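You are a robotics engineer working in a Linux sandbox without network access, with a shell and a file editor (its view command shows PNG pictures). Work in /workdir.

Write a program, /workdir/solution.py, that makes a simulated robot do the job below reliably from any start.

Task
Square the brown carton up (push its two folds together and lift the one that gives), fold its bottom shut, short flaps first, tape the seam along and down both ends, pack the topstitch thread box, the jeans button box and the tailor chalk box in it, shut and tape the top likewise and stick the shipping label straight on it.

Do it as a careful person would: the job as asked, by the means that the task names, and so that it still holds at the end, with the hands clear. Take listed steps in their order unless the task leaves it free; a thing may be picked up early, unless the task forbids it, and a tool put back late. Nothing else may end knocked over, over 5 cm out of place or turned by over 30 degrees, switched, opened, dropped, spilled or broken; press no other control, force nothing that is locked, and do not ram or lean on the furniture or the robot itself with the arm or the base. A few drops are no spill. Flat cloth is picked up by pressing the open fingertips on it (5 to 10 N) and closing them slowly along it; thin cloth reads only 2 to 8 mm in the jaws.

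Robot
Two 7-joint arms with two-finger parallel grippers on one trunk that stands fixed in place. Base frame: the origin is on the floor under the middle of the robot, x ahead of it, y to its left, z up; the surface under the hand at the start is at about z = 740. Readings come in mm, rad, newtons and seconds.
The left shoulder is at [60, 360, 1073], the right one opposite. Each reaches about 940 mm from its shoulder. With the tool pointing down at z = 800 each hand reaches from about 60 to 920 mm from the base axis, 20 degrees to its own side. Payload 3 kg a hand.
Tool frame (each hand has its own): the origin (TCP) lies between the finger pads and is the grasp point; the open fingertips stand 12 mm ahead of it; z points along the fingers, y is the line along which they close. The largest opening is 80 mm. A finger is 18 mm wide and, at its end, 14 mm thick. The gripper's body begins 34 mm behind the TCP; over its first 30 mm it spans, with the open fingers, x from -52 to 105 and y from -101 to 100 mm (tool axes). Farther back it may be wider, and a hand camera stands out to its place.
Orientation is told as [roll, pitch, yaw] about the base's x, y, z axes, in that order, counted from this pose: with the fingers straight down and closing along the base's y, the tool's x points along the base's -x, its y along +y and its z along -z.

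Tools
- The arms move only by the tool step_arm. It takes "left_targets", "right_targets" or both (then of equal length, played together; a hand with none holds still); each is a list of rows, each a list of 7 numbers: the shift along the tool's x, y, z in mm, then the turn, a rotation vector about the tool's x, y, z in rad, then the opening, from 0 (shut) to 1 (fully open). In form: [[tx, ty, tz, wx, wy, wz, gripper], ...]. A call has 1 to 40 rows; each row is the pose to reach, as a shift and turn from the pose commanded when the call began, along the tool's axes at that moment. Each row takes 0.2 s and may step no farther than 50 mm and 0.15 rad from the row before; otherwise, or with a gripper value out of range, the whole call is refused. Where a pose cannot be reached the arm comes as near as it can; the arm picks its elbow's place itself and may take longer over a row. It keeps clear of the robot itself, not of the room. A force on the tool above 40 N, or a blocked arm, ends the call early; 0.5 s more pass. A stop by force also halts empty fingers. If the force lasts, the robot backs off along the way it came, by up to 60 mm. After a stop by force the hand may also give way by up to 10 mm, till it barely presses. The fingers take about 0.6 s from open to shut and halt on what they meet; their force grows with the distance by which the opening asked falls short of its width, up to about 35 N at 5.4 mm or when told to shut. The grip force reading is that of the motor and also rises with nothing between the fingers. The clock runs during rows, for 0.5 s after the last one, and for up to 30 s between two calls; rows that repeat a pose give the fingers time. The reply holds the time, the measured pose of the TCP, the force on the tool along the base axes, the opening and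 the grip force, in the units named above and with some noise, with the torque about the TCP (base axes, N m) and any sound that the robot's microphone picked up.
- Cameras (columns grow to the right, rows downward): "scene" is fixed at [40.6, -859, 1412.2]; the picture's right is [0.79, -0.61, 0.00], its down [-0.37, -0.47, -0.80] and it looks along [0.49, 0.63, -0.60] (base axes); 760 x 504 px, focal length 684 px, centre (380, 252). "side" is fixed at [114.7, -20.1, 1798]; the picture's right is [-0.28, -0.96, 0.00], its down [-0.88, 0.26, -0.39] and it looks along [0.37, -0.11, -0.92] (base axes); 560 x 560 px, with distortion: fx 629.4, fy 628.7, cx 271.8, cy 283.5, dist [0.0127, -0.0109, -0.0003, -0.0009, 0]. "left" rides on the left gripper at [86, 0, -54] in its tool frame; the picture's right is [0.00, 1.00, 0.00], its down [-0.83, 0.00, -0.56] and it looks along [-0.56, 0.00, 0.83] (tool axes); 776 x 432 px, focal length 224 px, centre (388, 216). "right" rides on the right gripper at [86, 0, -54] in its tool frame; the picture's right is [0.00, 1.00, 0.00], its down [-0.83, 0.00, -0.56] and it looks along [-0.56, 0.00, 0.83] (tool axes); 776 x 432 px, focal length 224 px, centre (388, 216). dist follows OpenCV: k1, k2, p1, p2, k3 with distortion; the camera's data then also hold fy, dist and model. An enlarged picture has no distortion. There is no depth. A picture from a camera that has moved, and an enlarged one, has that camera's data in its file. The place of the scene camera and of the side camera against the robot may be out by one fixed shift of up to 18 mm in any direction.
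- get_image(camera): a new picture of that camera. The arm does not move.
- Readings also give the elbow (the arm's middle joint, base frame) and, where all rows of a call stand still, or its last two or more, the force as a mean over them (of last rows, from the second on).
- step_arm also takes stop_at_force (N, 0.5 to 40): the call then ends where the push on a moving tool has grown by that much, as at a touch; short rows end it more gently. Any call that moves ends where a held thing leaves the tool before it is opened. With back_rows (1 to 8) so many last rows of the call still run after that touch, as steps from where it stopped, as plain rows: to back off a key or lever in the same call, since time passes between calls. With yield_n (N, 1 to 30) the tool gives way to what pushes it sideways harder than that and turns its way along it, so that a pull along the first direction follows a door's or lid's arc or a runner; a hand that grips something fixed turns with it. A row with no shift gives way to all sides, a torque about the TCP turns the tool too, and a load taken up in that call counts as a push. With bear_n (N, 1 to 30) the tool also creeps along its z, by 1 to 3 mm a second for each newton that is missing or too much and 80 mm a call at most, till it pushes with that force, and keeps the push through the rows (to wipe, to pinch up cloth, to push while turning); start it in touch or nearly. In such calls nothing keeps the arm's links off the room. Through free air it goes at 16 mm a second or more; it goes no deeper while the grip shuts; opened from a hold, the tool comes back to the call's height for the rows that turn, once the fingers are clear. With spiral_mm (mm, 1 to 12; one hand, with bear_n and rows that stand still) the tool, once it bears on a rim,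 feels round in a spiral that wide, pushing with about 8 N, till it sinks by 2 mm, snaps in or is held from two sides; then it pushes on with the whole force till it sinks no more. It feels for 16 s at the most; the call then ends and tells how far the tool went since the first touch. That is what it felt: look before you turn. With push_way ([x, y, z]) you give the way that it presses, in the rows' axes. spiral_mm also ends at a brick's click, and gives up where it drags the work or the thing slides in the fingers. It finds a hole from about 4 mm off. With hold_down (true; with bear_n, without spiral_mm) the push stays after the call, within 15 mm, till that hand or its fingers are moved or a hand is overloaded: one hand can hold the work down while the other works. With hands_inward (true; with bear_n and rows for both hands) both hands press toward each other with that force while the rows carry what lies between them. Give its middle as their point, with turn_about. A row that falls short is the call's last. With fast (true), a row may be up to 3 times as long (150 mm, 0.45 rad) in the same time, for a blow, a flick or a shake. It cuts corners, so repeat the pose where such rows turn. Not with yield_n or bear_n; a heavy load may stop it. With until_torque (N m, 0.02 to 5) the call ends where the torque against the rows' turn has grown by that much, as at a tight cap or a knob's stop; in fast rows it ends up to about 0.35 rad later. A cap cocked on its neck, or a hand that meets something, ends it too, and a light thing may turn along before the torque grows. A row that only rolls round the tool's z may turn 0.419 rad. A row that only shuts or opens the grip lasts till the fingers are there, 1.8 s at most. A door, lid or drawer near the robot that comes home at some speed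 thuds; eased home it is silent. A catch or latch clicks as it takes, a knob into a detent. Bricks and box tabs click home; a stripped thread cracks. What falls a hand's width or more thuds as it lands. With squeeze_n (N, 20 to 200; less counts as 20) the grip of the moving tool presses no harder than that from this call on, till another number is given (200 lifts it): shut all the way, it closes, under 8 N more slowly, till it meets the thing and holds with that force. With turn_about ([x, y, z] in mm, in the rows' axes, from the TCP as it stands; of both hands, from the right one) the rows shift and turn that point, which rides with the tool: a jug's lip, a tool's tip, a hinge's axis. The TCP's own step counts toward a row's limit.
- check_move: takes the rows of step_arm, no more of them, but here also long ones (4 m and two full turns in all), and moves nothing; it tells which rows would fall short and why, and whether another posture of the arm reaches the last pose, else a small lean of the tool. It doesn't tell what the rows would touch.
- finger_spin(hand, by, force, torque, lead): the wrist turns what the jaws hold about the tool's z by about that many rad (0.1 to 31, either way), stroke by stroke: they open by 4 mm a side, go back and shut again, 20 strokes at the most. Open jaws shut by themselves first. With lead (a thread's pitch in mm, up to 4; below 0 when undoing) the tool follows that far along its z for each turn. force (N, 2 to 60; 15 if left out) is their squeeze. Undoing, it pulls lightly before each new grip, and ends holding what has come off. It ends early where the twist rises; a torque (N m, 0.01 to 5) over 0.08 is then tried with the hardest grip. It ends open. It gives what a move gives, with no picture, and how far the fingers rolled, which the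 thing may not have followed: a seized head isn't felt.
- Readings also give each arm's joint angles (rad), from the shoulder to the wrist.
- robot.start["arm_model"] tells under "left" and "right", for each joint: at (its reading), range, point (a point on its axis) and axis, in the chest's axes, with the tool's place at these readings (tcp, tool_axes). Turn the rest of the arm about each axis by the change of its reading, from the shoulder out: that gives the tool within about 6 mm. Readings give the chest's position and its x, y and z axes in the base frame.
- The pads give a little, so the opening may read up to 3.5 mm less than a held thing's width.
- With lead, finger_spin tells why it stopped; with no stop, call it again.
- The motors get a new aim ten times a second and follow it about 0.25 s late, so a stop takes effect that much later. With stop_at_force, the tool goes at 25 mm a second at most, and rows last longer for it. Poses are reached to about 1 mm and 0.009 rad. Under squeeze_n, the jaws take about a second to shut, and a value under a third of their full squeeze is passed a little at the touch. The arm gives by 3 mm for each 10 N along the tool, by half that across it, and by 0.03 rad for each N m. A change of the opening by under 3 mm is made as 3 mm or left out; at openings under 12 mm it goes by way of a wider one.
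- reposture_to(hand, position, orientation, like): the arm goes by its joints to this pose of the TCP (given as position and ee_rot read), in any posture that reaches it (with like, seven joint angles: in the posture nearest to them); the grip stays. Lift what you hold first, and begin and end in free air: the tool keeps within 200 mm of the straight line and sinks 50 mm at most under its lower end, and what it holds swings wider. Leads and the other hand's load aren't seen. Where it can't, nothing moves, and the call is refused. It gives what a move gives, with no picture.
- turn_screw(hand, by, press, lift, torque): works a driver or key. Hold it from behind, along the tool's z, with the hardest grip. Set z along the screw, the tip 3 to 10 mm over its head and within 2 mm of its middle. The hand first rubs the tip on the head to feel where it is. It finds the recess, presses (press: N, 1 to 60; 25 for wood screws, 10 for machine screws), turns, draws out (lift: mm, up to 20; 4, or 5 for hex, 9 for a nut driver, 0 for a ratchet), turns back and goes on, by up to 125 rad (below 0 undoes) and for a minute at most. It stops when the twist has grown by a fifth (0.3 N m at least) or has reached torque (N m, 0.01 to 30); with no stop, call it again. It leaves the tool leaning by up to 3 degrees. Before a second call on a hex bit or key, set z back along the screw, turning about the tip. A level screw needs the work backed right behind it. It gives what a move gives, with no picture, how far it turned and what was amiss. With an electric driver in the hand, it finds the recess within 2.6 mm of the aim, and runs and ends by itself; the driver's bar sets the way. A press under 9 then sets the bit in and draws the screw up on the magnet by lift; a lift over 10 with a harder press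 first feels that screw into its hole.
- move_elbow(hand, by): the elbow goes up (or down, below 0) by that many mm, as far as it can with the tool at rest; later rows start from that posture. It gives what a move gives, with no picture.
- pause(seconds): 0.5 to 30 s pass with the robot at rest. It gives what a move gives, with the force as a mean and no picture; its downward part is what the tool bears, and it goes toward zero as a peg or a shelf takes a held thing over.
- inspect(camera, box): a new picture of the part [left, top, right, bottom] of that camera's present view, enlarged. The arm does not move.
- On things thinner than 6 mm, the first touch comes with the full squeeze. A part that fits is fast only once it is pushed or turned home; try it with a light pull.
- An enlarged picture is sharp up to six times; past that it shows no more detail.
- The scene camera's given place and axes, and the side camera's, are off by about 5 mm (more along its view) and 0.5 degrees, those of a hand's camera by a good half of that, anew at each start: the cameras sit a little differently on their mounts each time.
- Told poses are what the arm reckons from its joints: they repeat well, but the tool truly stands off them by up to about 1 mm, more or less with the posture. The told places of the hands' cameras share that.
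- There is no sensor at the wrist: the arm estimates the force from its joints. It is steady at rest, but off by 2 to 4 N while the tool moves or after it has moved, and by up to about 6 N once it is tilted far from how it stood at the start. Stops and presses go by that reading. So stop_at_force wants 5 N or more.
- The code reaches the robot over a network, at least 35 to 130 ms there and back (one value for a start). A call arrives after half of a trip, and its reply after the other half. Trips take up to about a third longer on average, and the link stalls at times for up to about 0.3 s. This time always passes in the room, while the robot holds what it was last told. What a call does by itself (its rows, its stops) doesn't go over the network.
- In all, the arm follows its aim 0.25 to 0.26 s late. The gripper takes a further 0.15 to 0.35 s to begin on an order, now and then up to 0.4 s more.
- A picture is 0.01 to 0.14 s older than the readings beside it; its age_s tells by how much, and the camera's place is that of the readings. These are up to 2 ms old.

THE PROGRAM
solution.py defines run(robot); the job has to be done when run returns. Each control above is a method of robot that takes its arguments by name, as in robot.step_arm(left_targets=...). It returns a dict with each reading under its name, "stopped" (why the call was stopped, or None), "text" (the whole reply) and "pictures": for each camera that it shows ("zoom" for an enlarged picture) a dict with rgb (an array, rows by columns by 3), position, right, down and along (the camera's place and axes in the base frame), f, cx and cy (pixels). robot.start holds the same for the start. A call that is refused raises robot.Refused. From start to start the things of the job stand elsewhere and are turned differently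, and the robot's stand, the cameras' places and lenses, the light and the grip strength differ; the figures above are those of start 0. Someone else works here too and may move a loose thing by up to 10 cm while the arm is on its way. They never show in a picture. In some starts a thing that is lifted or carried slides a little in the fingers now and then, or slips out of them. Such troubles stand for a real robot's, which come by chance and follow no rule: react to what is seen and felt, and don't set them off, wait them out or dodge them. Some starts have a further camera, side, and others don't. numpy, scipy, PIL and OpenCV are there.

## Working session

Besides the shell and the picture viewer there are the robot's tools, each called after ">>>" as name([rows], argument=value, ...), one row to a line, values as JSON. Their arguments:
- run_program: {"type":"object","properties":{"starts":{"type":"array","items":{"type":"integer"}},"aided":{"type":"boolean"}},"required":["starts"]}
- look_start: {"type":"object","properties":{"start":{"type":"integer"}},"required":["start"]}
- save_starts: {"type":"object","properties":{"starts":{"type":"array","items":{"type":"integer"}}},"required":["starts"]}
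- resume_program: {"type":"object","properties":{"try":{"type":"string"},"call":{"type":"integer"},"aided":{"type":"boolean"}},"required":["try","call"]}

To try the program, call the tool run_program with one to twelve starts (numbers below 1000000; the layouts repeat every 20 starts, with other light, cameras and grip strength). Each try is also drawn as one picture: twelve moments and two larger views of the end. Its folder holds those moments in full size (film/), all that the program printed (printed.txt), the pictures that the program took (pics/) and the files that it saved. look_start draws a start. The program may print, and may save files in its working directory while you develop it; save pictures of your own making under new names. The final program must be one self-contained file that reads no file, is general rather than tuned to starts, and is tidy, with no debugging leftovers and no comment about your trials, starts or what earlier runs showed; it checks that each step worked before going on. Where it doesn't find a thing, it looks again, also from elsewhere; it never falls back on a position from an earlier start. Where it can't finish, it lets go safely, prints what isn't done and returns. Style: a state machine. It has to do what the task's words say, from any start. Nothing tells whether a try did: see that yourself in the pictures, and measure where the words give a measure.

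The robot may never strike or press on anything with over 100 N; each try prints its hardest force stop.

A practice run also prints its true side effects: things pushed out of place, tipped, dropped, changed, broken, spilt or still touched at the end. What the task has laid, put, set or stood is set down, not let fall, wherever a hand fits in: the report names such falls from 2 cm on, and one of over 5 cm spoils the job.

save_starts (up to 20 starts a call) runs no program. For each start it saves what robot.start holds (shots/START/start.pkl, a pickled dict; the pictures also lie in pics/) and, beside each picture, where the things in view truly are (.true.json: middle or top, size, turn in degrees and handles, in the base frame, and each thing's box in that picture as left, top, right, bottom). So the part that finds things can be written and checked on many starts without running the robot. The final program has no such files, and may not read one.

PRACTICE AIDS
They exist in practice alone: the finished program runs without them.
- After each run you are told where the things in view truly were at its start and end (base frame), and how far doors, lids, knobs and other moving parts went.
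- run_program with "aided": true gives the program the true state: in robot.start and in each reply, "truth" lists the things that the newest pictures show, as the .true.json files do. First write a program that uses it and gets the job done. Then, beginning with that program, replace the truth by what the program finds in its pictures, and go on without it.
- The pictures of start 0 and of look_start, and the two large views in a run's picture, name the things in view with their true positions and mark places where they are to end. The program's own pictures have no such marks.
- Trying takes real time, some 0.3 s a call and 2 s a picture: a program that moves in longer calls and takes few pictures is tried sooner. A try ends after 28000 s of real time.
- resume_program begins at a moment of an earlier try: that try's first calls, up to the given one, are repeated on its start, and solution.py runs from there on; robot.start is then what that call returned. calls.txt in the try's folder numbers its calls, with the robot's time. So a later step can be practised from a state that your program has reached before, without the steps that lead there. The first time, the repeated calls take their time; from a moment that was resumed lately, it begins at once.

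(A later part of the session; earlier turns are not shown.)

```bash
cd /workdir; cat src/a_geom.py src/c_arms.py; cat dev/build
```

```text
"""Sets up, packs, tapes and labels a carton with two arms.

Lengths are in mm and angles in degrees. Heights called h are counted from the table top.
"""
from collections import namedtuple
from itertools import product

import cv2
import numpy as np
from scipy.optimize import least_squares
from scipy.spatial.transform import Rotation

X, Y, Z = np.eye(3)
HANDS = ("left", "right")
SIDE = {"left": 1, "right": -1}

TABLE_Z, TABLE_DEPTH, TABLE_WIDTH = 740.0, 700.0, 1200.0
LENGTH, WIDTH, FLAP = 223.0, 154.0, 76.0    # the carton, between the middles of its walls
LONG_HINGE, SHORT_HINGE = 51.0, 47.0        # from half the height of the walls
LABEL_SIZE, FEEDER_HEIGHT = (114.0, 76.0), 75.0

Good = namedtuple("Good", "size colour")    # colour: log(red / green), log(green / blue)
GOODS = {"topstitch thread box": Good((100.0, 50.0, 34.0), (0.85, 0.65)),
         "tailor chalk box": Good((80.0, 52.0, 24.0), (0.12, 1.1)),
         "jeans button box": Good((75.0, 48.0, 30.0), (-0.4, -0.6))}


class Setback(Exception):
    """A step did not work."""


# ---------------------------------------------------------------- geometry

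def vec(*values):
    return np.array(values, float)


def norm(v):
    return np.linalg.norm(v, axis=-1)


def unit(v):
    v = np.asarray(v, float)
    return v / norm(v)[..., None]


def sin(angle):
    return np.sin(np.radians(angle))


def cos(angle):
    return np.cos(np.radians(angle))


def wrap(angle, period=360, about=0):
    """The angle, changed by whole periods so as to lie nearest to `about`."""
    return about + (angle - about + period / 2) % period - period / 2


def rot(axis, angle):
    return Rotation.from_rotvec(unit(axis) * np.radians(angle)).as_matrix()


def rotvec(R):
    return Rotation.from_matrix(R).as_rotvec()


def down(yaw):
    """Tool axes with the fingers straight down; the camera looks toward `yaw`."""
    return rot(Z, yaw) @ np.diag([-1.0, 1.0, -1.0])


def frame(fingers, closing):
    """Tool axes from the way the fingers point and the line along which they close."""
    z = unit(fingers)
    y = unit(closing - z * (closing @ z))
    return np.column_stack([np.cross(y, z), y, z])


def grid(*axes):
    return np.stack(np.meshgrid(*axes, indexing="ij"), -1).reshape(-1, len(axes))


def span(low, high, step):
    return np.linspace(low, high, int(np.ceil(abs(high - low) / step)) + 1)


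class Place(namedtuple("Place", "x y yaw")):
    """A frame on the table top: x along the thing, y to the left of that, z up."""

    @property
    def axes(self):
        c, s = cos(self.yaw), sin(self.yaw)
        return np.array([[c, -s, 0], [s, c, 0], [0, 0, 1]])

    def world(self, points):
        return np.asarray(points, float) @ self.axes.T + (self.x, self.y, TABLE_Z)

    def local(self, points):
        return (np.asarray(points, float) - (self.x, self.y, TABLE_Z)) @ self.axes

    def moved(self, along=0, across=0, turn=0):
        return Place(*self.world((along, across, 0))[:2], self.yaw + turn)

    def facing(self, yaw, period=180):
        """The same place of a symmetric thing, told with the yaw nearest to this one."""
        return Place(self.x, self.y, wrap(self.yaw, period, yaw))

    def toward(self, other, part):
        return Place(*(np.add(self, part * np.subtract(other, self))))

    def distance(self, other):
        return np.hypot(self.x - other.x, self.y - other.y)

    def near(self, other, distance, angle):
        return self.distance(other) < distance and abs(wrap(self.yaw - other.yaw)) < angle


# ---------------------------------------------------------------- arms and cameras

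Pose = namedtuple("Pose", "p R opening", defaults=(None, None, None))   # what is None stays as it is
HIGH = TABLE_Z + 340                                                    # a tool up here passes over everything


def placed(ways, place):
    """Waypoints, each {hand: pose}, taken from the frame of a place into the base frame."""
    return [{hand: Pose(None if p is None else place.world(p), None if R is None else place.axes @ R, opening)
             for hand, (p, R, opening) in way.items()} for way in ways]


def only(hand, *poses):
    return [{hand: pose} for pose in poses]


def shifted(pose, shift):
    return pose._replace(p=pose.p + shift)


def heading(hand, p):
    """The direction from a hand's shoulder to a point."""
    return np.degrees(np.arctan2(p[1] - 360 * SIDE[hand], p[0] - 60))


def upright_posture(hand, pose):
    """Joint angles, in rad, with the elbow up and the wrist unwound, for a tool that points about down."""
    way = heading(hand, pose.p)
    roll = wrap(np.degrees(np.arctan2(-pose.R[0, 1], pose.R[1, 1])) - way, 360, -43 * SIDE[hand])
    return [np.radians(-SIDE[hand] * way), 0.1, 0, 2.1, 0, 1.0, np.radians(SIDE[hand] * roll)]


def look_pose(target, azimuth, elevation, distance):
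    """The tool's pose from which its camera has the target in the middle of the part that the fingers leave free."""
    R = rot(Z, azimuth) @ rot(Y, elevation - 70) @ down(0)
    way = rot(Z, azimuth) @ vec(cos(elevation), 0, -sin(elevation))
    return Pose(target - distance * way - R @ vec(86, 0, -54), R, 80)


class Arms:
    """Moves the tools through waypoints in the base frame and keeps track of the commanded poses."""

    def __init__(self, robot):
        self.robot, self.reply, self.heard, self.moves = robot, robot.start, "", 0
        self.aim = {hand: Pose(*self.pose(hand)[:2], self.width(hand)) for hand in HANDS}

    def call(self, control, **arguments):
        try:
            reply = getattr(self.robot, control)(**arguments)
        except self.robot.Refused as refusal:
            raise Setback(f"{control} was refused: {refusal}") from None
        if "left_position" in reply:
            self.reply = reply
        self.moves += control in ("step_arm", "reposture_to")
        self.heard += " ".join(line for line in reply["text"].splitlines() if "heard" in line)
        return reply

    def pose(self, hand):
        R = Rotation.from_euler("xyz", self.reply[hand + "_ee_rot"]).as_matrix() @ down(0)
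        return Pose(np.array(self.reply[hand + "_position"]), R)

    def width(self, hand):
        return self.reply[hand + "_grip_width"]

    def force(self, hand):
        return np.array(self.reply[hand + "_ft_force"])

    def sync(self, *hands):
        for hand in hands:
            self.aim[hand] = Pose(*self.pose(hand)[:2], self.aim[hand].opening)

    def pause(self, seconds=0.6):
        self.call("pause", seconds=seconds)

    def steps(self, ways, speed, spin):
        """The waypoints, split into steps of one row each."""
        now = {hand: self.aim[hand] for hand in HANDS if any(hand in way for way in ways)}
        for way in ways:
            goal = {hand: Pose(*(old if new is None else new for old, new in zip(now[hand], way.get(hand, Pose()))))
                    for hand in now}
            shifts = {hand: goal[hand].p - now[hand].p for hand in now}
            turns = {hand: rotvec(now[hand].R.T @ goal[hand].R) for hand in now}
            seconds = max(max(norm(shifts[hand]) / speed, np.degrees(norm(turns[hand])) / spin) for hand in now)
            count = max(1, int(np.ceil(seconds / 0.2 - 1e-6)))
            for part in np.arange(1, count + 1) / count:
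                yield {hand: Pose(now[hand].p + part * shifts[hand],
                                  now[hand].R @ Rotation.from_rotvec(part * turns[hand]).as_matrix(),
                                  goal[hand].opening) for hand in now}
            now = goal

    def row(self, hand, pose):
        p, R, _ = self.aim[hand]
        return [float(v) for v in (*(R.T @ (pose.p - p)), *rotvec(R.T @ pose.R), np.clip(pose.opening / 80, 0, 1))]

    def move(self, ways, speed=200, spin=35, **options):
        """Runs through the waypoints at mm and degrees a second. Tells whether a touch that was asked for ended it."""
        steps = list(self.steps(ways, speed, spin))
        while steps:
            rows = {hand: [self.row(hand, step[hand]) for step in steps[:40]] for hand in steps[0]}
            wide = [i for each in rows.values() for i, row in enumerate(each) if norm(row[3:6]) > 2.6]
            count = min(wide + [len(steps), 40])
            reply = self.call("step_arm", **{hand + "_targets": rows[hand][:count] for hand in rows}, **options)
            self.aim.update(steps[count - 1])
            steps = steps[count:]
            if reply["stopped"] and "as much as was asked" in reply["text"]:
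                self.sync(*rows)
                return True
            if reply["stopped"] or "out of reach" in reply["text"]:
                self.sync(*HANDS)
                raise Setback("the arm was stopped" if reply["stopped"] else "a pose was out of reach")
            if "bear_n" in options:
                self.sync(*rows)
        return False

    def go(self, hand, *poses, **options):
        return self.move(only(hand, *poses), **options)

    def by(self, hand, shift, **options):
        return self.go(hand, shifted(self.aim[hand], shift), **options)

    def grip(self, hand, opening, **options):
        """Sets the fingers and gives the width at which they end."""
        self.go(hand, Pose(opening=opening), Pose(), **options)
        self.pause()
        return self.width(hand)

    def rise(self, *hands):
        low = {hand: Pose(vec(*self.aim[hand].p[:2], HIGH)) for hand in hands if self.aim[hand].p[2] < HIGH - 10}
        if low:
            self.move([low])

    def travel(self, hand, pose, posture=None):
        """Goes up, and then by the joints to a pose in free air, with the arm in a known posture."""
        self.rise(hand)
        if pose.opening is not None and pose.opening != self.aim[hand].opening:
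            self.go(hand, Pose(opening=pose.opening))
        reply = self.call("reposture_to", hand=hand, position=pose.p.tolist(),
                          orientation=Rotation.from_matrix(pose.R @ down(0)).as_euler("xyz").tolist(),
                          like=[float(q) for q in posture or upright_posture(hand, pose)])
        self.sync(hand)
        if reply["stopped"] or norm(self.aim[hand].p - pose.p) > 15:
            self.sync(*HANDS)
            raise Setback("the arm did not get there")


class Cameras:
    """The two hand cameras."""

    def __init__(self, arms):
        self.arms = arms
        self.mounts = {hand: np.zeros(6) for hand in HANDS}
        self.first = {hand: (arms.robot.start["pictures"][hand], arms.pose(hand)) for hand in HANDS}

    def view(self, hand, points=None):
        """A new picture; enlarged, if points are given, to the part that holds them."""
        if points is None:
            picture = self.arms.call("get_image", camera=hand)["pictures"][hand]
        else:
            picture = self.arms.call("inspect", camera=hand, box=self.box(hand, points))["pictures"]["zoom"]
        return View(picture, self.mounts[hand], self.arms.width(hand))

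    def box(self, hand, points):
        (picture, then), now = self.first[hand], self.arms.pose(hand)
        pixels = View(picture, self.mounts[hand]).project((points - now.p) @ now.R @ then.R.T + then.p)
        size = np.array(picture["rgb"].shape[1::-1])
        low = np.clip(pixels.min(0), 0, size - 60)
        return [int(v) for v in (*low, *np.clip(pixels.max(0), low + 60, size))]
#!/usr/bin/env python3
# build [final] [stop=a,b] [truth=1] [maxfail=n] [resume=runs/xxx:call]
import sys,re,pickle,py_compile
o=dict(a.split('=') if '=' in a else (a,1) for a in sys.argv[1:])
s=''.join(open(f'/workdir/src/{f}.py').read() for f in ('a_geom','b_vision','c_arms','d_paths','e_job'))
if 'final' in o:
    s=re.sub(r'\n +self\.note\(.*','',s).replace('''
    def note(self, *words):
        pass
''','')
else:
    states=sorted(set(re.findall(r'return "(\w+)"',s)+re.findall(r'else "(\w+)"\n',s)+['survey'])-{'done'})
    res='None'
    if 'resume' in o:
        d,n=o['resume'].split(':'); res='(%s,%s)'%(n,pickle.load(open(f'/workdir/runs/{d}/snap.pkl','rb'))[int(n)])
    s+='\nSTATES=%r; STOP=%r; TRUTH=%s; MAXFAIL=%s; RESUME=%s\n'%(states,o.get('stop','').split(','),o.get('truth',0),o.get('maxfail',2),res)+open('/workdir/src/z_dev.py').read()
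open('/workdir/solution.py','w').write(s); py_compile.compile('/workdir/solution.py',doraise=True)
```

```bash
cd /workdir; cat src/b_vision.py
```

```text
# ---------------------------------------------------------------- pictures

class View:
    """A picture of a hand camera. `mount` corrects the camera's told place: shift, then turn, in its own axes."""

    def __init__(self, picture, mount, opening=80):
        self.picture, self.gap = picture, opening / 220 - 0.04
        self.centre = vec(picture["cx"], picture["cy"]) - 0.5
        self.rgb = cv2.GaussianBlur(picture["rgb"].astype(np.float32) + 8, (0, 0), 0.7)
        self.set_mount(mount)

    def set_mount(self, mount):
        told = np.column_stack([self.picture[k] for k in ("right", "down", "along")])
        self.eye = self.picture["position"] + told @ mount[:3]
        self.axes = told @ Rotation.from_rotvec(np.radians(mount[3:])).as_matrix()

    def project(self, points):
        c = (points - self.eye) @ self.axes
        return c[..., :2] / np.maximum(c[..., 2:], 1) * self.picture["f"] + self.centre

    def scale(self, points):
        """Pixels for each mm."""
        return self.picture["f"] / np.maximum((points - self.eye) @ self.axes[:, 2], 1)

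    def shows(self, points):
        """Which points lie in the picture and clear of the camera's own fingers."""
        pixels = self.project(points)
        right, below = np.moveaxis((pixels - self.centre) / self.picture["f"], -1, 0)
        clear = (below < 0.26) | ((abs(right) < self.gap) & (below < 0.8))
        return (pixels > 3).all(-1) & (pixels < np.subtract(self.rgb.shape[1::-1], 4)).all(-1) & clear

    def sample(self, pixels):
        """Colours at an array of pixels."""
        flat = pixels.reshape(len(pixels), -1, 2).astype(np.float32)
        values = cv2.remap(self.rgb, flat[..., 0], flat[..., 1], cv2.INTER_LINEAR, borderMode=cv2.BORDER_REPLICATE)
        return values.reshape(*pixels.shape[:-1], 3)


class Plan:
    """A view redrawn as seen from straight above, true to scale at one height. Rows run along x."""

    def __init__(self, view, xs, ys, h, step):
        self.xs, self.ys, self.step = np.arange(*xs, step), np.arange(*ys, step), step
        points = grid(self.xs, self.ys, [TABLE_Z + h]).reshape(len(self.xs), len(self.ys), 3)
        self.log, self.valid = np.log(view.sample(view.project(points))), view.shows(points)
        self.chroma = -np.diff(self.log, axis=-1)

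    def like(self, colour, spread):
        return np.exp(-0.5 * (norm(self.chroma - colour) / spread) ** 2)

    def white(self):
        return self.like((0.01, 0.03), 0.14)

    def above_surroundings(self, values, radius, amount):
        """From 0 to 1: whether the values lie below or above those around them."""
        values = values.astype(np.float32)
        return 0.5 + 0.5 * np.tanh((values - cv2.GaussianBlur(values, (0, 0), radius / self.step)) / amount)

    def match(self, layers, yaws):
        """The place at which a pattern fits best, and its score.

        A layer is a map from 0 to 1 and the points of the pattern at which it should be high; the worst layer counts.
        """
        layers = [(np.where(self.valid, values, 0.3).astype(np.float32), points) for values, points in layers]
        half = int(max(norm(points).max() for _, points in layers) / self.step) + 2
        best = (0.0, Place(0, 0, 0))
        for yaw in yaws:
            scores = []
            for values, points in layers:
                cells = np.rint(points @ rot(Z, yaw)[:2, :2].T / self.step).astype(int) + half
                kernel = np.zeros((2 * half + 1,) * 2, np.float32)
                np.add.at(kernel, tuple(cells.T), 1 / len(cells))
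                scores.append(cv2.filter2D(values, -1, kernel, borderType=cv2.BORDER_CONSTANT))
            score = 0.8 * np.min(scores, 0) + 0.2 * np.mean(scores, 0)
            i, j = np.unravel_index(score.argmax(), score.shape)
            if score[i, j] > best[0]:
                best = (float(score[i, j]), Place(self.xs[i], self.ys[j], yaw))
        return best


def patch(x0, x1, y0, y1):
    return grid(span(x0, x1, 2.5), span(y0, y1, 2.5))


def outline(length, width):
    x, y = length / 2, width / 2
    return np.vstack([patch(-x, x, -y, -y), patch(-x, x, y, y), patch(-x, -x, -y, y), patch(x, x, -y, y)])


def circle(x, y, radius, count=24):
    angles = np.arange(count) * 360 / count
    return np.column_stack([x + radius * cos(angles), y + radius * sin(angles)])


# ---------------------------------------------------------------- fitting wire models

Shape = namedtuple("Shape", "edges faces")      # edges: pairs of points; faces: parallelograms that hide what is behind
Fit = namedtuple("Fit", "place extras score matches")


def loop(corners):
    corners = np.asarray(corners, float)
    return list(np.stack([corners, np.roll(corners, -1, 0)], 1))


def rectangle(x0, x1, y0, y1, h):
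    return np.array([(x0, y0, h), (x1, y0, h), (x1, y1, h), (x0, y1, h)], float)


def ring(x, y, radius, h):
    return loop([(*point, h) for point in circle(x, y, radius)])


def unhidden(points, eye, faces):
    """Which points can be seen from the eye past the faces."""
    free = np.ones(len(points), bool)
    rays = points - eye
    for corner, a, _, b in faces:
        sides = np.array([a - corner, b - corner])
        normal = np.cross(*sides)
        part = (corner - eye) @ normal / (rays @ normal + 1e-9)
        inside = (eye + part[:, None] * rays - corner) @ np.linalg.pinv(sides)
        free &= ~((part > 0) & ((1 - part) * norm(rays) > 4) & (inside > 0.005).all(1) & (inside < 0.995).all(1))
    return free


class Wire:
    """Points along the edges of a model that one view can see. Its values are x, y, yaw and the model's extras."""

    def __init__(self, view, model, values, spacing=5):
        self.view, self.model = view, model
        shape = model(*values[3:])
        counts = [max(1, int(norm(b - a) / spacing)) for a, b in shape.edges]
        self.edge = np.repeat(np.arange(len(counts)), counts)
        self.part = np.concatenate([(np.arange(n) + 0.5) / n for n in counts])[:, None]
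        place = Place(*values[:3])
        points = self.local(values)[0]
        seen = view.shows(place.world(points)) & unhidden(points, place.local(view.eye), shape.faces)
        self.edge, self.part, self.share = self.edge[seen], self.part[seen], seen.mean()

    def local(self, values):
        a, b = np.array(self.model(*values[3:]).edges)[self.edge].transpose(1, 0, 2)
        return a + self.part * (b - a), unit(b - a)

    def pixels(self, values):
        return self.view.project(Place(*values[:3]).world(self.local(values)[0]))

    def probe(self, values, offsets):
        """Looks across the edges. Gives pixels, normals, pixels per mm and the strength of an edge at each offset."""
        points, ways = self.local(values)
        place = Place(*values[:3])
        pixels = self.view.project(place.world(points))
        along = unit(self.view.project(place.world(points + ways)) - pixels + 1e-9)
        normals = along[:, ::-1] * (1, -1)
        scale = self.view.scale(place.world(points))
        shift = offsets[None, :, None] * (scale[:, None] * normals)[:, None]
        before, after = (sum(self.view.sample(pixels[:, None] + shift + (k * along + s * normals)[:, None])
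                             for k in (-2, 0, 2)) for s in (-1, 1))
        steep = norm(after - before) + norm(np.diff(after - before, axis=-1))
        peaks = steep >= cv2.dilate(steep, np.ones((1, 2 * int(4 / scale.mean()) + 3), np.uint8))
        peaks[:, [0, -1]] = False
        ratio = np.log(after / before)
        size = norm(ratio) + 2 * norm(np.diff(ratio, axis=-1))
        return pixels, normals, scale, peaks * size ** 2 / (size ** 2 + 0.12 ** 2)


def fit(views, model, guess, spread, blurs=(4, 2.5, 1.5, 1, 0.7)):
    """Draws a wire model onto the edges in some views. `spread` tells how far each value may be from the guess."""
    guess, spread = np.array(guess, float), np.array(spread, float)
    values = guess.copy()
    for blur in blurs:
        wires = [wire for wire in (Wire(view, model, values) for view in views) if len(wire.edge) > 10]
        if not wires:
            return Fit(Place(*guess[:3]), guess[3:], 0.0, None)
        offsets = span(-3 * blur, 3 * blur, 0.25)
        pixels, normals, scale, strength = map(np.concatenate, zip(*(wire.probe(values, offsets) for wire in wires)))
        moved = [np.concatenate([wire.pixels(values + 0.1 * e) for wire in wires]) for e in np.eye(len(values))]
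        slopes = (((np.array(moved) - pixels) * normals).sum(-1) * 10 / scale).T
        change = np.zeros(len(values))
        for _ in range(6):
            pull = strength * np.exp(-0.5 * ((offsets - (slopes @ change)[:, None]) / blur) ** 2)
            total = pull.sum(1)
            aims, weights = pull @ offsets / (total + 1e-9), total / (total + 0.3)
            weighted = slopes.T * weights / (4 * blur ** 2)
            change = np.linalg.solve(weighted @ slopes + np.diag(spread ** -2),
                                     weighted @ aims + (guess - values) / spread ** 2)
        values += change
    score = np.mean((strength * (abs(offsets - (slopes @ change)[:, None]) < 1.6)).max(1)) * min(1, len(pixels) / 30)
    matches = (wires[0], pixels + (aims * scale)[:, None] * normals, normals * (weights / scale)[:, None])
    return Fit(Place(*values[:3]), values[3:], float(score), matches)


def calibrate(sightings, mounts):
    """Corrects the cameras' mounts so that each thing, seen from several sides, is at one place.

    A sighting is the hand, the thing's name and its fit.
    """
    places = {name: found.place for _, name, found in sightings}
    names = list(places)

    def errors(values):
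        both = dict(zip(HANDS, values[:12].reshape(2, 6)))
        parts = [values[:12] / np.tile((2, 2, 2, 0.25, 0.25, 0.25), 2)]
        for hand, name, found in sightings:
            wire, pixels, normals = found.matches
            wire.view.set_mount(both[hand])
            x, y, yaw = values[12:].reshape(-1, 3)[names.index(name)]
            now = wire.pixels((x, y, wrap(yaw, 180, found.place.yaw), *found.extras))
            parts.append(((now - pixels) * normals).sum(1))
        return np.concatenate(parts)

    start = np.concatenate([mounts[hand] for hand in HANDS] + [places[name] for name in names])
    values = least_squares(errors, start, loss="soft_l1", max_nfev=25).x
    return dict(zip(HANDS, values[:12].reshape(2, 6))), dict(zip(names, map(Place._make, values[12:].reshape(-1, 3))))


# ---------------------------------------------------------------- the things of the job

def good_model(name):
    length, width, height = GOODS[name].size
    top = rectangle(-length / 2, length / 2, -width / 2, width / 2, height)
    paper = rectangle(5.7 - length / 2, length / 2 - 5.7, 5.7 - width / 2, width / 2 - 5.7, height)
    return lambda: Shape(loop(top) + loop(paper), [])


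def label_model():
    """The label on its feeder; x points from the free edge of the label over the feeder."""
    x, y = np.divide(LABEL_SIZE, 2)
    return Shape(loop(rectangle(-x, x, -y, y, FEEDER_HEIGHT)), [])


def gun_model():
    """The tape gun on its side; x points from the handle to the roller."""
    top, bottom = rectangle(-150, -21, -26, -5, 44), rectangle(-150, -21, -26, -5, 14)
    rings = ring(34, 10.5, 36.5, 53.5) + ring(34, 10.5, 54, 53) + ring(139, -49, 12, 55)
    sides = [np.array([a, b, b - 30 * Z, a - 30 * Z]) for a, b in loop(top)]
    return Shape(rings + loop(top) + loop(bottom)[::2], [top] + sides)


def flat_model():
    """The flat carton about the middle of its lower long wall; x points across the folds, to the long upper panel."""
    edges = []
    for s in (-1, 1):
        edges += [((-107, s * 123, 7), (36, s * 123, 12)), ((42, s * 127, 12), (257, s * 127, 12))]
        edges += [((x, s * 52, h), (x, s * 123, h)) for x, h in ((-107, 7), (36, 12), (42, 12), (257, 12))]
    edges += [((x, -46, h), (x, 46, h)) for x, h in ((-110, 7), (260, 12))]
    return Shape(list(np.array(edges, float)), [])


def refine(view, model, score, place, least):
    if score < least:
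        return None
    found = fit([view], model, place, (10, 10, 6))
    return found if found.score > 0.4 else None


def best_of(fits):
    return max(filter(None, fits), key=lambda found: found.score, default=None)


def find_good(view, name, xs, ys, h=0):
    (length, width, height), colour = GOODS[name]
    plan = Plan(view, xs, ys, h + height, 2)
    shade = np.clip((plan.chroma - (0.1, 0.15)) @ unit(np.subtract(colour, (0.1, 0.15))) / 0.45, 0, 1)
    hue = np.exp(-0.5 * (norm(unit(plan.chroma + 1e-6) - unit(colour)) / 0.3) ** 2)
    layers = [(plan.white(), outline(length - 19, width - 19)), (shade * hue, outline(length - 5, width - 5))]
    return refine(view, good_model(name), *plan.match(layers, range(0, 180, 5)), 0.4)


def find_label(view, xs, ys):
    plan = Plan(view, xs, ys, FEEDER_HEIGHT, 2.5)
    length, width = LABEL_SIZE
    bright = plan.above_surroundings(plan.log[..., 1], 30, 0.3)
    rim = np.vstack([patch(-20, 75, -52, -45), patch(-20, 75, 45, 52), patch(64, 75, -45, 45)])
    layers = [(plan.white() * bright, outline(length - 9, width - 9)), (1 - bright, rim),
              (plan.like((-0.05, -0.1), 0.2), rim)]
    return refine(view, label_model, *plan.match(layers, range(-90, 91, 5)), 0.45)


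def find_gun(view, xs, ys):
    plan = Plan(view, xs, ys, 50, 3)
    red = np.clip((plan.chroma @ (1, -0.6) - 0.35) / 0.3, 0, 1)
    orange = np.clip((plan.chroma @ (0.5, 1) - 0.55) / 0.3, 0, 1) * (1 - red)
    layers = [(red, circle(34, 10.5, 28)), (orange, circle(34, 10.5, 46)), (red, patch(-135, -35, -19, -12))]
    score, place = plan.match(layers, range(0, 360, 4))
    return best_of(refine(view, gun_model, score, place.moved(34, 10.5, turn).moved(-34, -10.5), 0.45)
                   for turn in (-10, -5, 0, 5, 10))


def find_flat(view, xs, ys):
    plan = Plan(view, xs, ys, 10, 3)
    card = plan.above_surroundings(plan.chroma.sum(-1) + 0.25 * plan.log[..., 1], 9, 0.03)
    layers = [(card, outline(354, 240)), (1 - card, outline(380, 264))]
    score, place = plan.match(layers, range(0, 180, 2))
    return best_of(refine(view, flat_model, score, place.moved(turn=turn).moved(-75), 0.55) for turn in (0, 180))


def find_leaflet(view, xs, ys):
    """The middle of the foot of the instruction card that stands at the back of the table, or None."""
    plan = Plan(view, xs, ys, 5, 4)
    white = plan.white() * plan.above_surroundings(plan.log[..., 1], 40, 0.2)
    ends = np.vstack([patch(2, 8, -245, -225), patch(2, 8, 225, 245)])
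    layers = [(white, patch(4, 9, -205, 205)), (1 - white, patch(-14, -6, -205, 205)), (1 - white, ends)]
    score, place = plan.match(layers, range(-24, 25, 2))
    return place if score > 0.5 else None


def straight_edges(plan, axis):
    """How strongly an edge runs right across the plan, at each step along this axis."""
    steps = norm(np.gradient(cv2.GaussianBlur(plan.log, (0, 0), 1), axis=axis))
    steps = np.moveaxis(np.where(plan.valid, steps, np.nan), axis, 0)
    return np.array([np.nanpercentile(row, 25) if np.isfinite(row).mean() > 0.6 else 0 for row in steps])


def find_table(view):
    """The near right corner of the table, or None."""
    plan = Plan(view, (120, 520), (-680, 200), 0, 3)
    strength = straight_edges(plan, 0)
    if strength.max() < 0.04:
        return None
    last = np.flatnonzero(strength > max(0.04, 0.3 * strength.max()))[-1]
    front = plan.xs[max(0, last - 3):][strength[max(0, last - 3):last + 1].argmax()]
    plan = Plan(view, (front + 20, front + 250), (-1050, -560), 0, 3)
    strength = straight_edges(plan, 1)
    return Place(float(front), plan.ys[strength.argmax()] + 8.0, 0) if strength.max() > 0.08 else None
```

```bash
cd /workdir; cat src/d_paths.py
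```

```text
# ---------------------------------------------------------------- paths, each in the frame of its thing
# The flat or lying carton: x across the folds, from the middle of the lower long wall; y toward the top flaps.
# The standing carton: x along the seam, from its middle.

ACROSS, ALONG = -90, 18                 # the seam's yaw for the short flaps; for the long flaps and the tape
Stance = namedtuple("Stance", "middle top")     # heights of the middle of the walls and of the shut upper end
BOTTOM_UP, UPRIGHT = Stance(126.0, 179.0), Stance(51.0, 104.0)
ROLLER = vec(-187, -33.5, 0)            # the tape gun's roller, in the frame of the tool that holds it
GUN_GRIP = Pose(vec(-48, -15.5, 29), down(0), 44)


def flat_press(across):
    """Both hands on the flat carton, to each side of its middle on a line at this yaw."""
    return {hand: Pose(vec(75, 0, 24) + 95 * SIDE[hand] * (rot(Z, across) @ X),
                       down(across + 90 + 90 * SIDE[hand]) @ rot(Y, -10), 40) for hand in HANDS}


def fold_stop(angle):
    """The left fingers as a stop at the left fold. The hand leans out of the way as the wall rises."""
    lean = np.interp(angle, (35, 70), (0, 30))
    R = rot(Y, -lean)
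    return Pose(vec(-112, 0, 5 + 0.3 * lean) + R @ vec(-9, 0, 9), R @ down(0), 64)


def fold_arc(angle):
    """Where the right fold is, when the short walls stand at this angle."""
    return vec(110 + 150 * cos(angle), 0, 150 * sin(angle))


def fold_pusher(angle):
    return Pose(fold_arc(angle) + vec(9, 0, 9), down(180), 64)


def lift_fold(touch, start):
    """From a touch on the right fold, squeezes the folds together and carries that fold up to nearly upright."""
    angles = [a for a in (3, 6, 9, 12, 18, 25, 35, 45, 52, 60, 65, 70, 75, 80, 84) if a > start]
    squeezes = np.interp(angles, (3, 6, 12, 25, 45), (6, 12, 11, 6, 4))
    return [{"left": fold_stop(angle), "right": Pose(touch + fold_arc(angle) - fold_arc(start) - squeeze * X)}
            for angle, squeeze in zip(angles, squeezes)]


def bend_over(corner, start):
    """Presses the upper corner far past square and lets it come back, since the creases spring back by half."""
    angles = [a for a in range(90, 146, 5) if a > start] + [135, 120, 105, 90]
    return only("right", *(Pose(corner + fold_arc(angle) - fold_arc(start)) for angle in angles))


def tube_pinch(angle, slant):
    """The left fingers about the upper long flap at the bottom end of the lying carton."""
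    return Pose(vec(WIDTH * cos(angle) - 30, -119, WIDTH * sin(angle) + 1), frame(rot(Z, -slant) @ Y, Z), 40)


def on_flap(hinge, out, angle, reach, tips, inner=False):
    """The TCP's place at which the fingertips, given from the TCP, lie on a flap that is folded inward by the angle."""
    along = Z * cos(angle) - out * sin(angle)
    normal = (Z * sin(angle) + out * cos(angle)) * (-1 if inner else 1)
    return hinge + along * (reach - np.mean(tips @ along)) + normal * (2 - min(tips @ normal))


def short_flap_way(stance, angle, up=0, back=0):
    """Both hands, each with its inner finger on a short flap."""
    way = {}
    for hand in HANDS:
        out = -SIDE[hand] * X
        R = rot(Y, -SIDE[hand] * np.interp(angle, (110, 160), (30, 8))) @ down(90)
        tips = np.array([R @ vec(0, -SIDE[hand] * y, 12) for y in (40, 54)])
        reach = np.interp(angle, (0, 90, 135), (55, 48, 36))
        p = on_flap(out * 112 + Z * (stance.middle + SHORT_HINGE), out, angle, reach, tips)
        way[hand] = Pose(p + up * Z + back * out, R, 80)
    return way


def long_flap_way(stance, angle, up=0, back=0, inner=False):
    """Both hands, each with both fingers on the outer or the inner face of a long flap."""
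    way = {}
    for hand in HANDS:
        out = SIDE[hand] * Y
        R = rot(X, -SIDE[hand] * (25 if inner else 32)) @ down(-90 * SIDE[hand])
        tips = np.array([R @ vec(x, 0, 12) for x in (-9, 9)])
        reach = 58 if inner else np.interp(angle, (0, 90), (55, 48))
        p = on_flap(out * WIDTH / 2 + Z * (stance.middle + LONG_HINGE), out, angle, reach, tips, inner)
        way[hand] = Pose(p + up * Z + back * out, R, 80)
    return way


def gun_way(stance, x, h, lean, y=0):
    """The gun with its roller at x and at h over the top. The handle leans toward the near end by `lean`."""
    R = rot(Y, -lean) @ frame(Y, X)
    return {"right": Pose(vec(x, y, stance.top + h) - R @ ROLLER, R)}


# The roller's x, its height over the top and the gun's lean, from the far wall to the cut at the near wall.
TAPE_START = (135, -42, -10)
TAPE_FAR_END = ((121, -42, -10), (121, -6, -10), (124, 6, -10), (123, 17, -10), (116, 19, -10), (107, 17, -10),
                (104, 11, -10), (60, 11, -10))
TAPE_TOP = ((0, 11, 0), (-40, 11, 10), (-90, 11, 20))
TAPE_NEAR_END = ((-110, 10, 20), (-125, 12, 35), (-134, 6, 48), (-134, -15, 48), (-124, -15, 48), (-124, -40, 48))
TAPE_CUT = ((-124, -40, 36), (-165, -45, 30))


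def flap_press(stance, h):
    """The left fingers on both long flaps, near the end that is taped last."""
    return Pose(vec(-70, 0, stance.top + 12 + h), down(0), 64 if h > 0 else 48)


def edge_hold(stance, h, out=0):
    """The left fingers on the left edge of the top, clear of the gun."""
    R = rot(X, -35) @ down(-90)
    return Pose(vec(10, 66 + out, stance.top + 5 + h) - 12 * R[:, 2], R, 56)


def clamp_way(middle, yaw, roll, half):
    """Both hands with their fingertips `half` to each side of a point, rolled with the carton about its cross axis."""
    way = {}
    for hand in HANDS:
        out = SIDE[hand] * (rot(Z, yaw) @ Y)
        R = rot(out, SIDE[hand] * roll) @ frame(-out, np.cross(out, Z)) @ rot(Y, 12 * cos(roll))
        way[hand] = Pose(middle + out * (half + 9 * abs(R[:, 0] @ out)) - 12 * R[:, 2], R, 80)
    return way


CLAMP = 73.25
CLAMP_POSTURES = {"left": (1.0, 0.5, -0.1, 2.1, 2.66, 0.8, -2.85), "right": (-0.2, 0.46, 0, 2.2, 0.8, 1.3, -2.7)}
Quarter = namedtuple("Quarter", "start end yaws roll")
QUARTERS = (Quarter(vec(-50, 0, 149), vec(19, -29, 163), (0, -15), 0),
            Quarter(vec(-61, -7.5, 163), vec(36, -41, 113), (-15, -23), 90))


def quarter_turn(quarter):
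    """Lifts the clamped carton a little and rolls it forward onto its next side."""
    ways = []
    for part in np.linspace(0, 1, 7):
        middle = quarter.start + part * (quarter.end - quarter.start)
        middle[2] = 14 + quarter.start[2] * cos(90 * part) + quarter.end[2] * sin(90 * part)
        ways.append(clamp_way(middle, np.interp(part, (0, 1), quarter.yaws), quarter.roll + 90 * part, CLAMP))
    return ways


def good_grip(name, offset=0, turn=0):
    """The left fingers about the top of a box, across its width, with the camera tipped up."""
    _, width, height = GOODS[name].size
    return Pose(vec(offset, 0, height + 1), down(turn) @ rot(Y, 15), width + 12)


def label_hold(pitch):
    """Tool axes with the fingers pointing forward and down, one over the other."""
    return frame(vec(cos(pitch), 0, -sin(pitch)), Z) @ rot(Y, 15)


LABEL_POSTURE = (0.03, 0.54, 0.72, 2.31, -1.76, 1.1, 0.69)
LABEL_MIDDLE = vec(0, 34, UPRIGHT.top)


# ---------------------------------------------------------------- room on the table

Block = namedtuple("Block", "place length width height slope", defaults=(0,))
RIGHT_SHOULDER = Block(Place(60, -360, 0), 116, 260, 390)


def blocks_of(name, place):
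    """The room that a thing takes."""
    if name in GOODS:
        return [Block(place, *GOODS[name].size)]
    if name == "label":
        return [Block(place.moved(22), 120, 120, FEEDER_HEIGHT + 2), Block(place, *LABEL_SIZE, FEEDER_HEIGHT + 2)]
    if name == "gun":
        return [Block(place.moved(-86, -15), 130, 24, 46), Block(place.moved(30, 10), 116, 108, 60),
                Block(place.moved(110, -32, -35), 100, 36, 57)]
    return [Block(place.moved(150), 300, 430, 270, 60)] if name == "leaflet" else []


def clearance(points, blocks):
    """About how far the nearest of the points is from the blocks."""
    least = 100.0
    for block in blocks:
        x, y, h = block.place.local(points).T
        gaps = np.maximum(np.maximum(abs(x) - block.length / 2, abs(y) - block.width / 2), h - block.height)
        if block.slope:
            gaps = np.maximum(gaps, h * cos(block.slope) - (x + block.length / 2) * sin(block.slope))
        least = min(least, gaps.min())
    return least


def hand_points(pose):
    """Points on the fingers, body, camera and wrist of a hand."""
    half = (80 if pose.opening is None else pose.opening) / 2
    fingers = grid((-9, 9), (half, half + 14), (12, -5)), grid((-9, 9), [half + 26], [-25])
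    parts = [*fingers, *(finger * (1, -1, 1) for finger in fingers), grid((-18, 18), span(-101, 101, 26), (-34, -110)),
             grid([-52], (-17, 17), (-47, -83)), grid((50, 78, 96, 113), (-18, 18), (-44, -88))]
    for x, y, radius, z in ((0, 0, 46, -115), (0, 0, 48, -180), (0, 0, 50, -245), (-44, 44, 26, -132)):
        parts.append(np.insert(circle(x, y, radius, 8), 2, z, 1))
    return np.vstack(parts) @ pose.R.T + pose.p


def swept(ways):
    return np.vstack([hand_points(pose) for way in ways for pose in way.values()])


def footprint(x0, x1, y0, y1):
    return grid(span(x0, x1, 25), span(y0, y1, 25), [0])


FLAT_FOOTPRINT = footprint(-112, 262, -128, 128)


def squaring_room():
    ways = [{"left": fold_stop(a), "right": fold_pusher(a)} for a in (2, 12, 55, 84)]
    ways += only("left", shifted(fold_stop(2), -14 * X), shifted(fold_stop(84), vec(-25, 0, 30)))
    leaning_wall = np.vstack([grid([-110 - h], span(-128, 128, 32), [h]) for h in (35, 55, 75, 106)])
    return np.vstack([swept(ways + only("right", shifted(fold_pusher(2), 9 * X))), FLAT_FOOTPRINT, leaning_wall])


def taping_room(stance):
    guns = [gun_way(stance, *TAPE_START), gun_way(stance, *TAPE_START, y=-100), gun_way(stance, *TAPE_NEAR_END[2]),
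            gun_way(stance, *TAPE_CUT[-1])]
    outline_of_gun = np.insert(np.vstack([circle(-82, 26, 56, 12), patch(104, 104, -11, 11)]), 2, 0, 1)
    points = [swept(guns)] + [outline_of_gun @ way["right"].R.T + way["right"].p for way in guns]
    points += [np.insert(circle(0, 0, radius, 36), 2, 0, 1) for radius in (100, 140)]
    if stance == BOTTOM_UP:
        ways = [clamp_way(q.start, q.yaws[0], q.roll, 100) for q in QUARTERS] + quarter_turn(QUARTERS[0])[1:4]
        ways += [clamp_way(q.end, q.yaws[1], q.roll + 90, 100) for q in QUARTERS]
        points += [swept(ways), footprint(-130, 100, -130, 40)]
    return np.vstack(points)


def wrist_room(pose):
    """How far the left wrist is from the axis of the right shoulder."""
    return norm((pose.p - 210 * pose.R[:, 2])[:2] - (60, -360))


def roomiest(places, points, blocks, cost):
    """The place with enough room about the points, or the most, at the least cost; and the room there."""
    rooms = [min(clearance(place.world(points), blocks), 22) for place in places]
    best = int(np.argmax([room - cost(place) for room, place in zip(rooms, places)]))
    return places[best], rooms[best]
```

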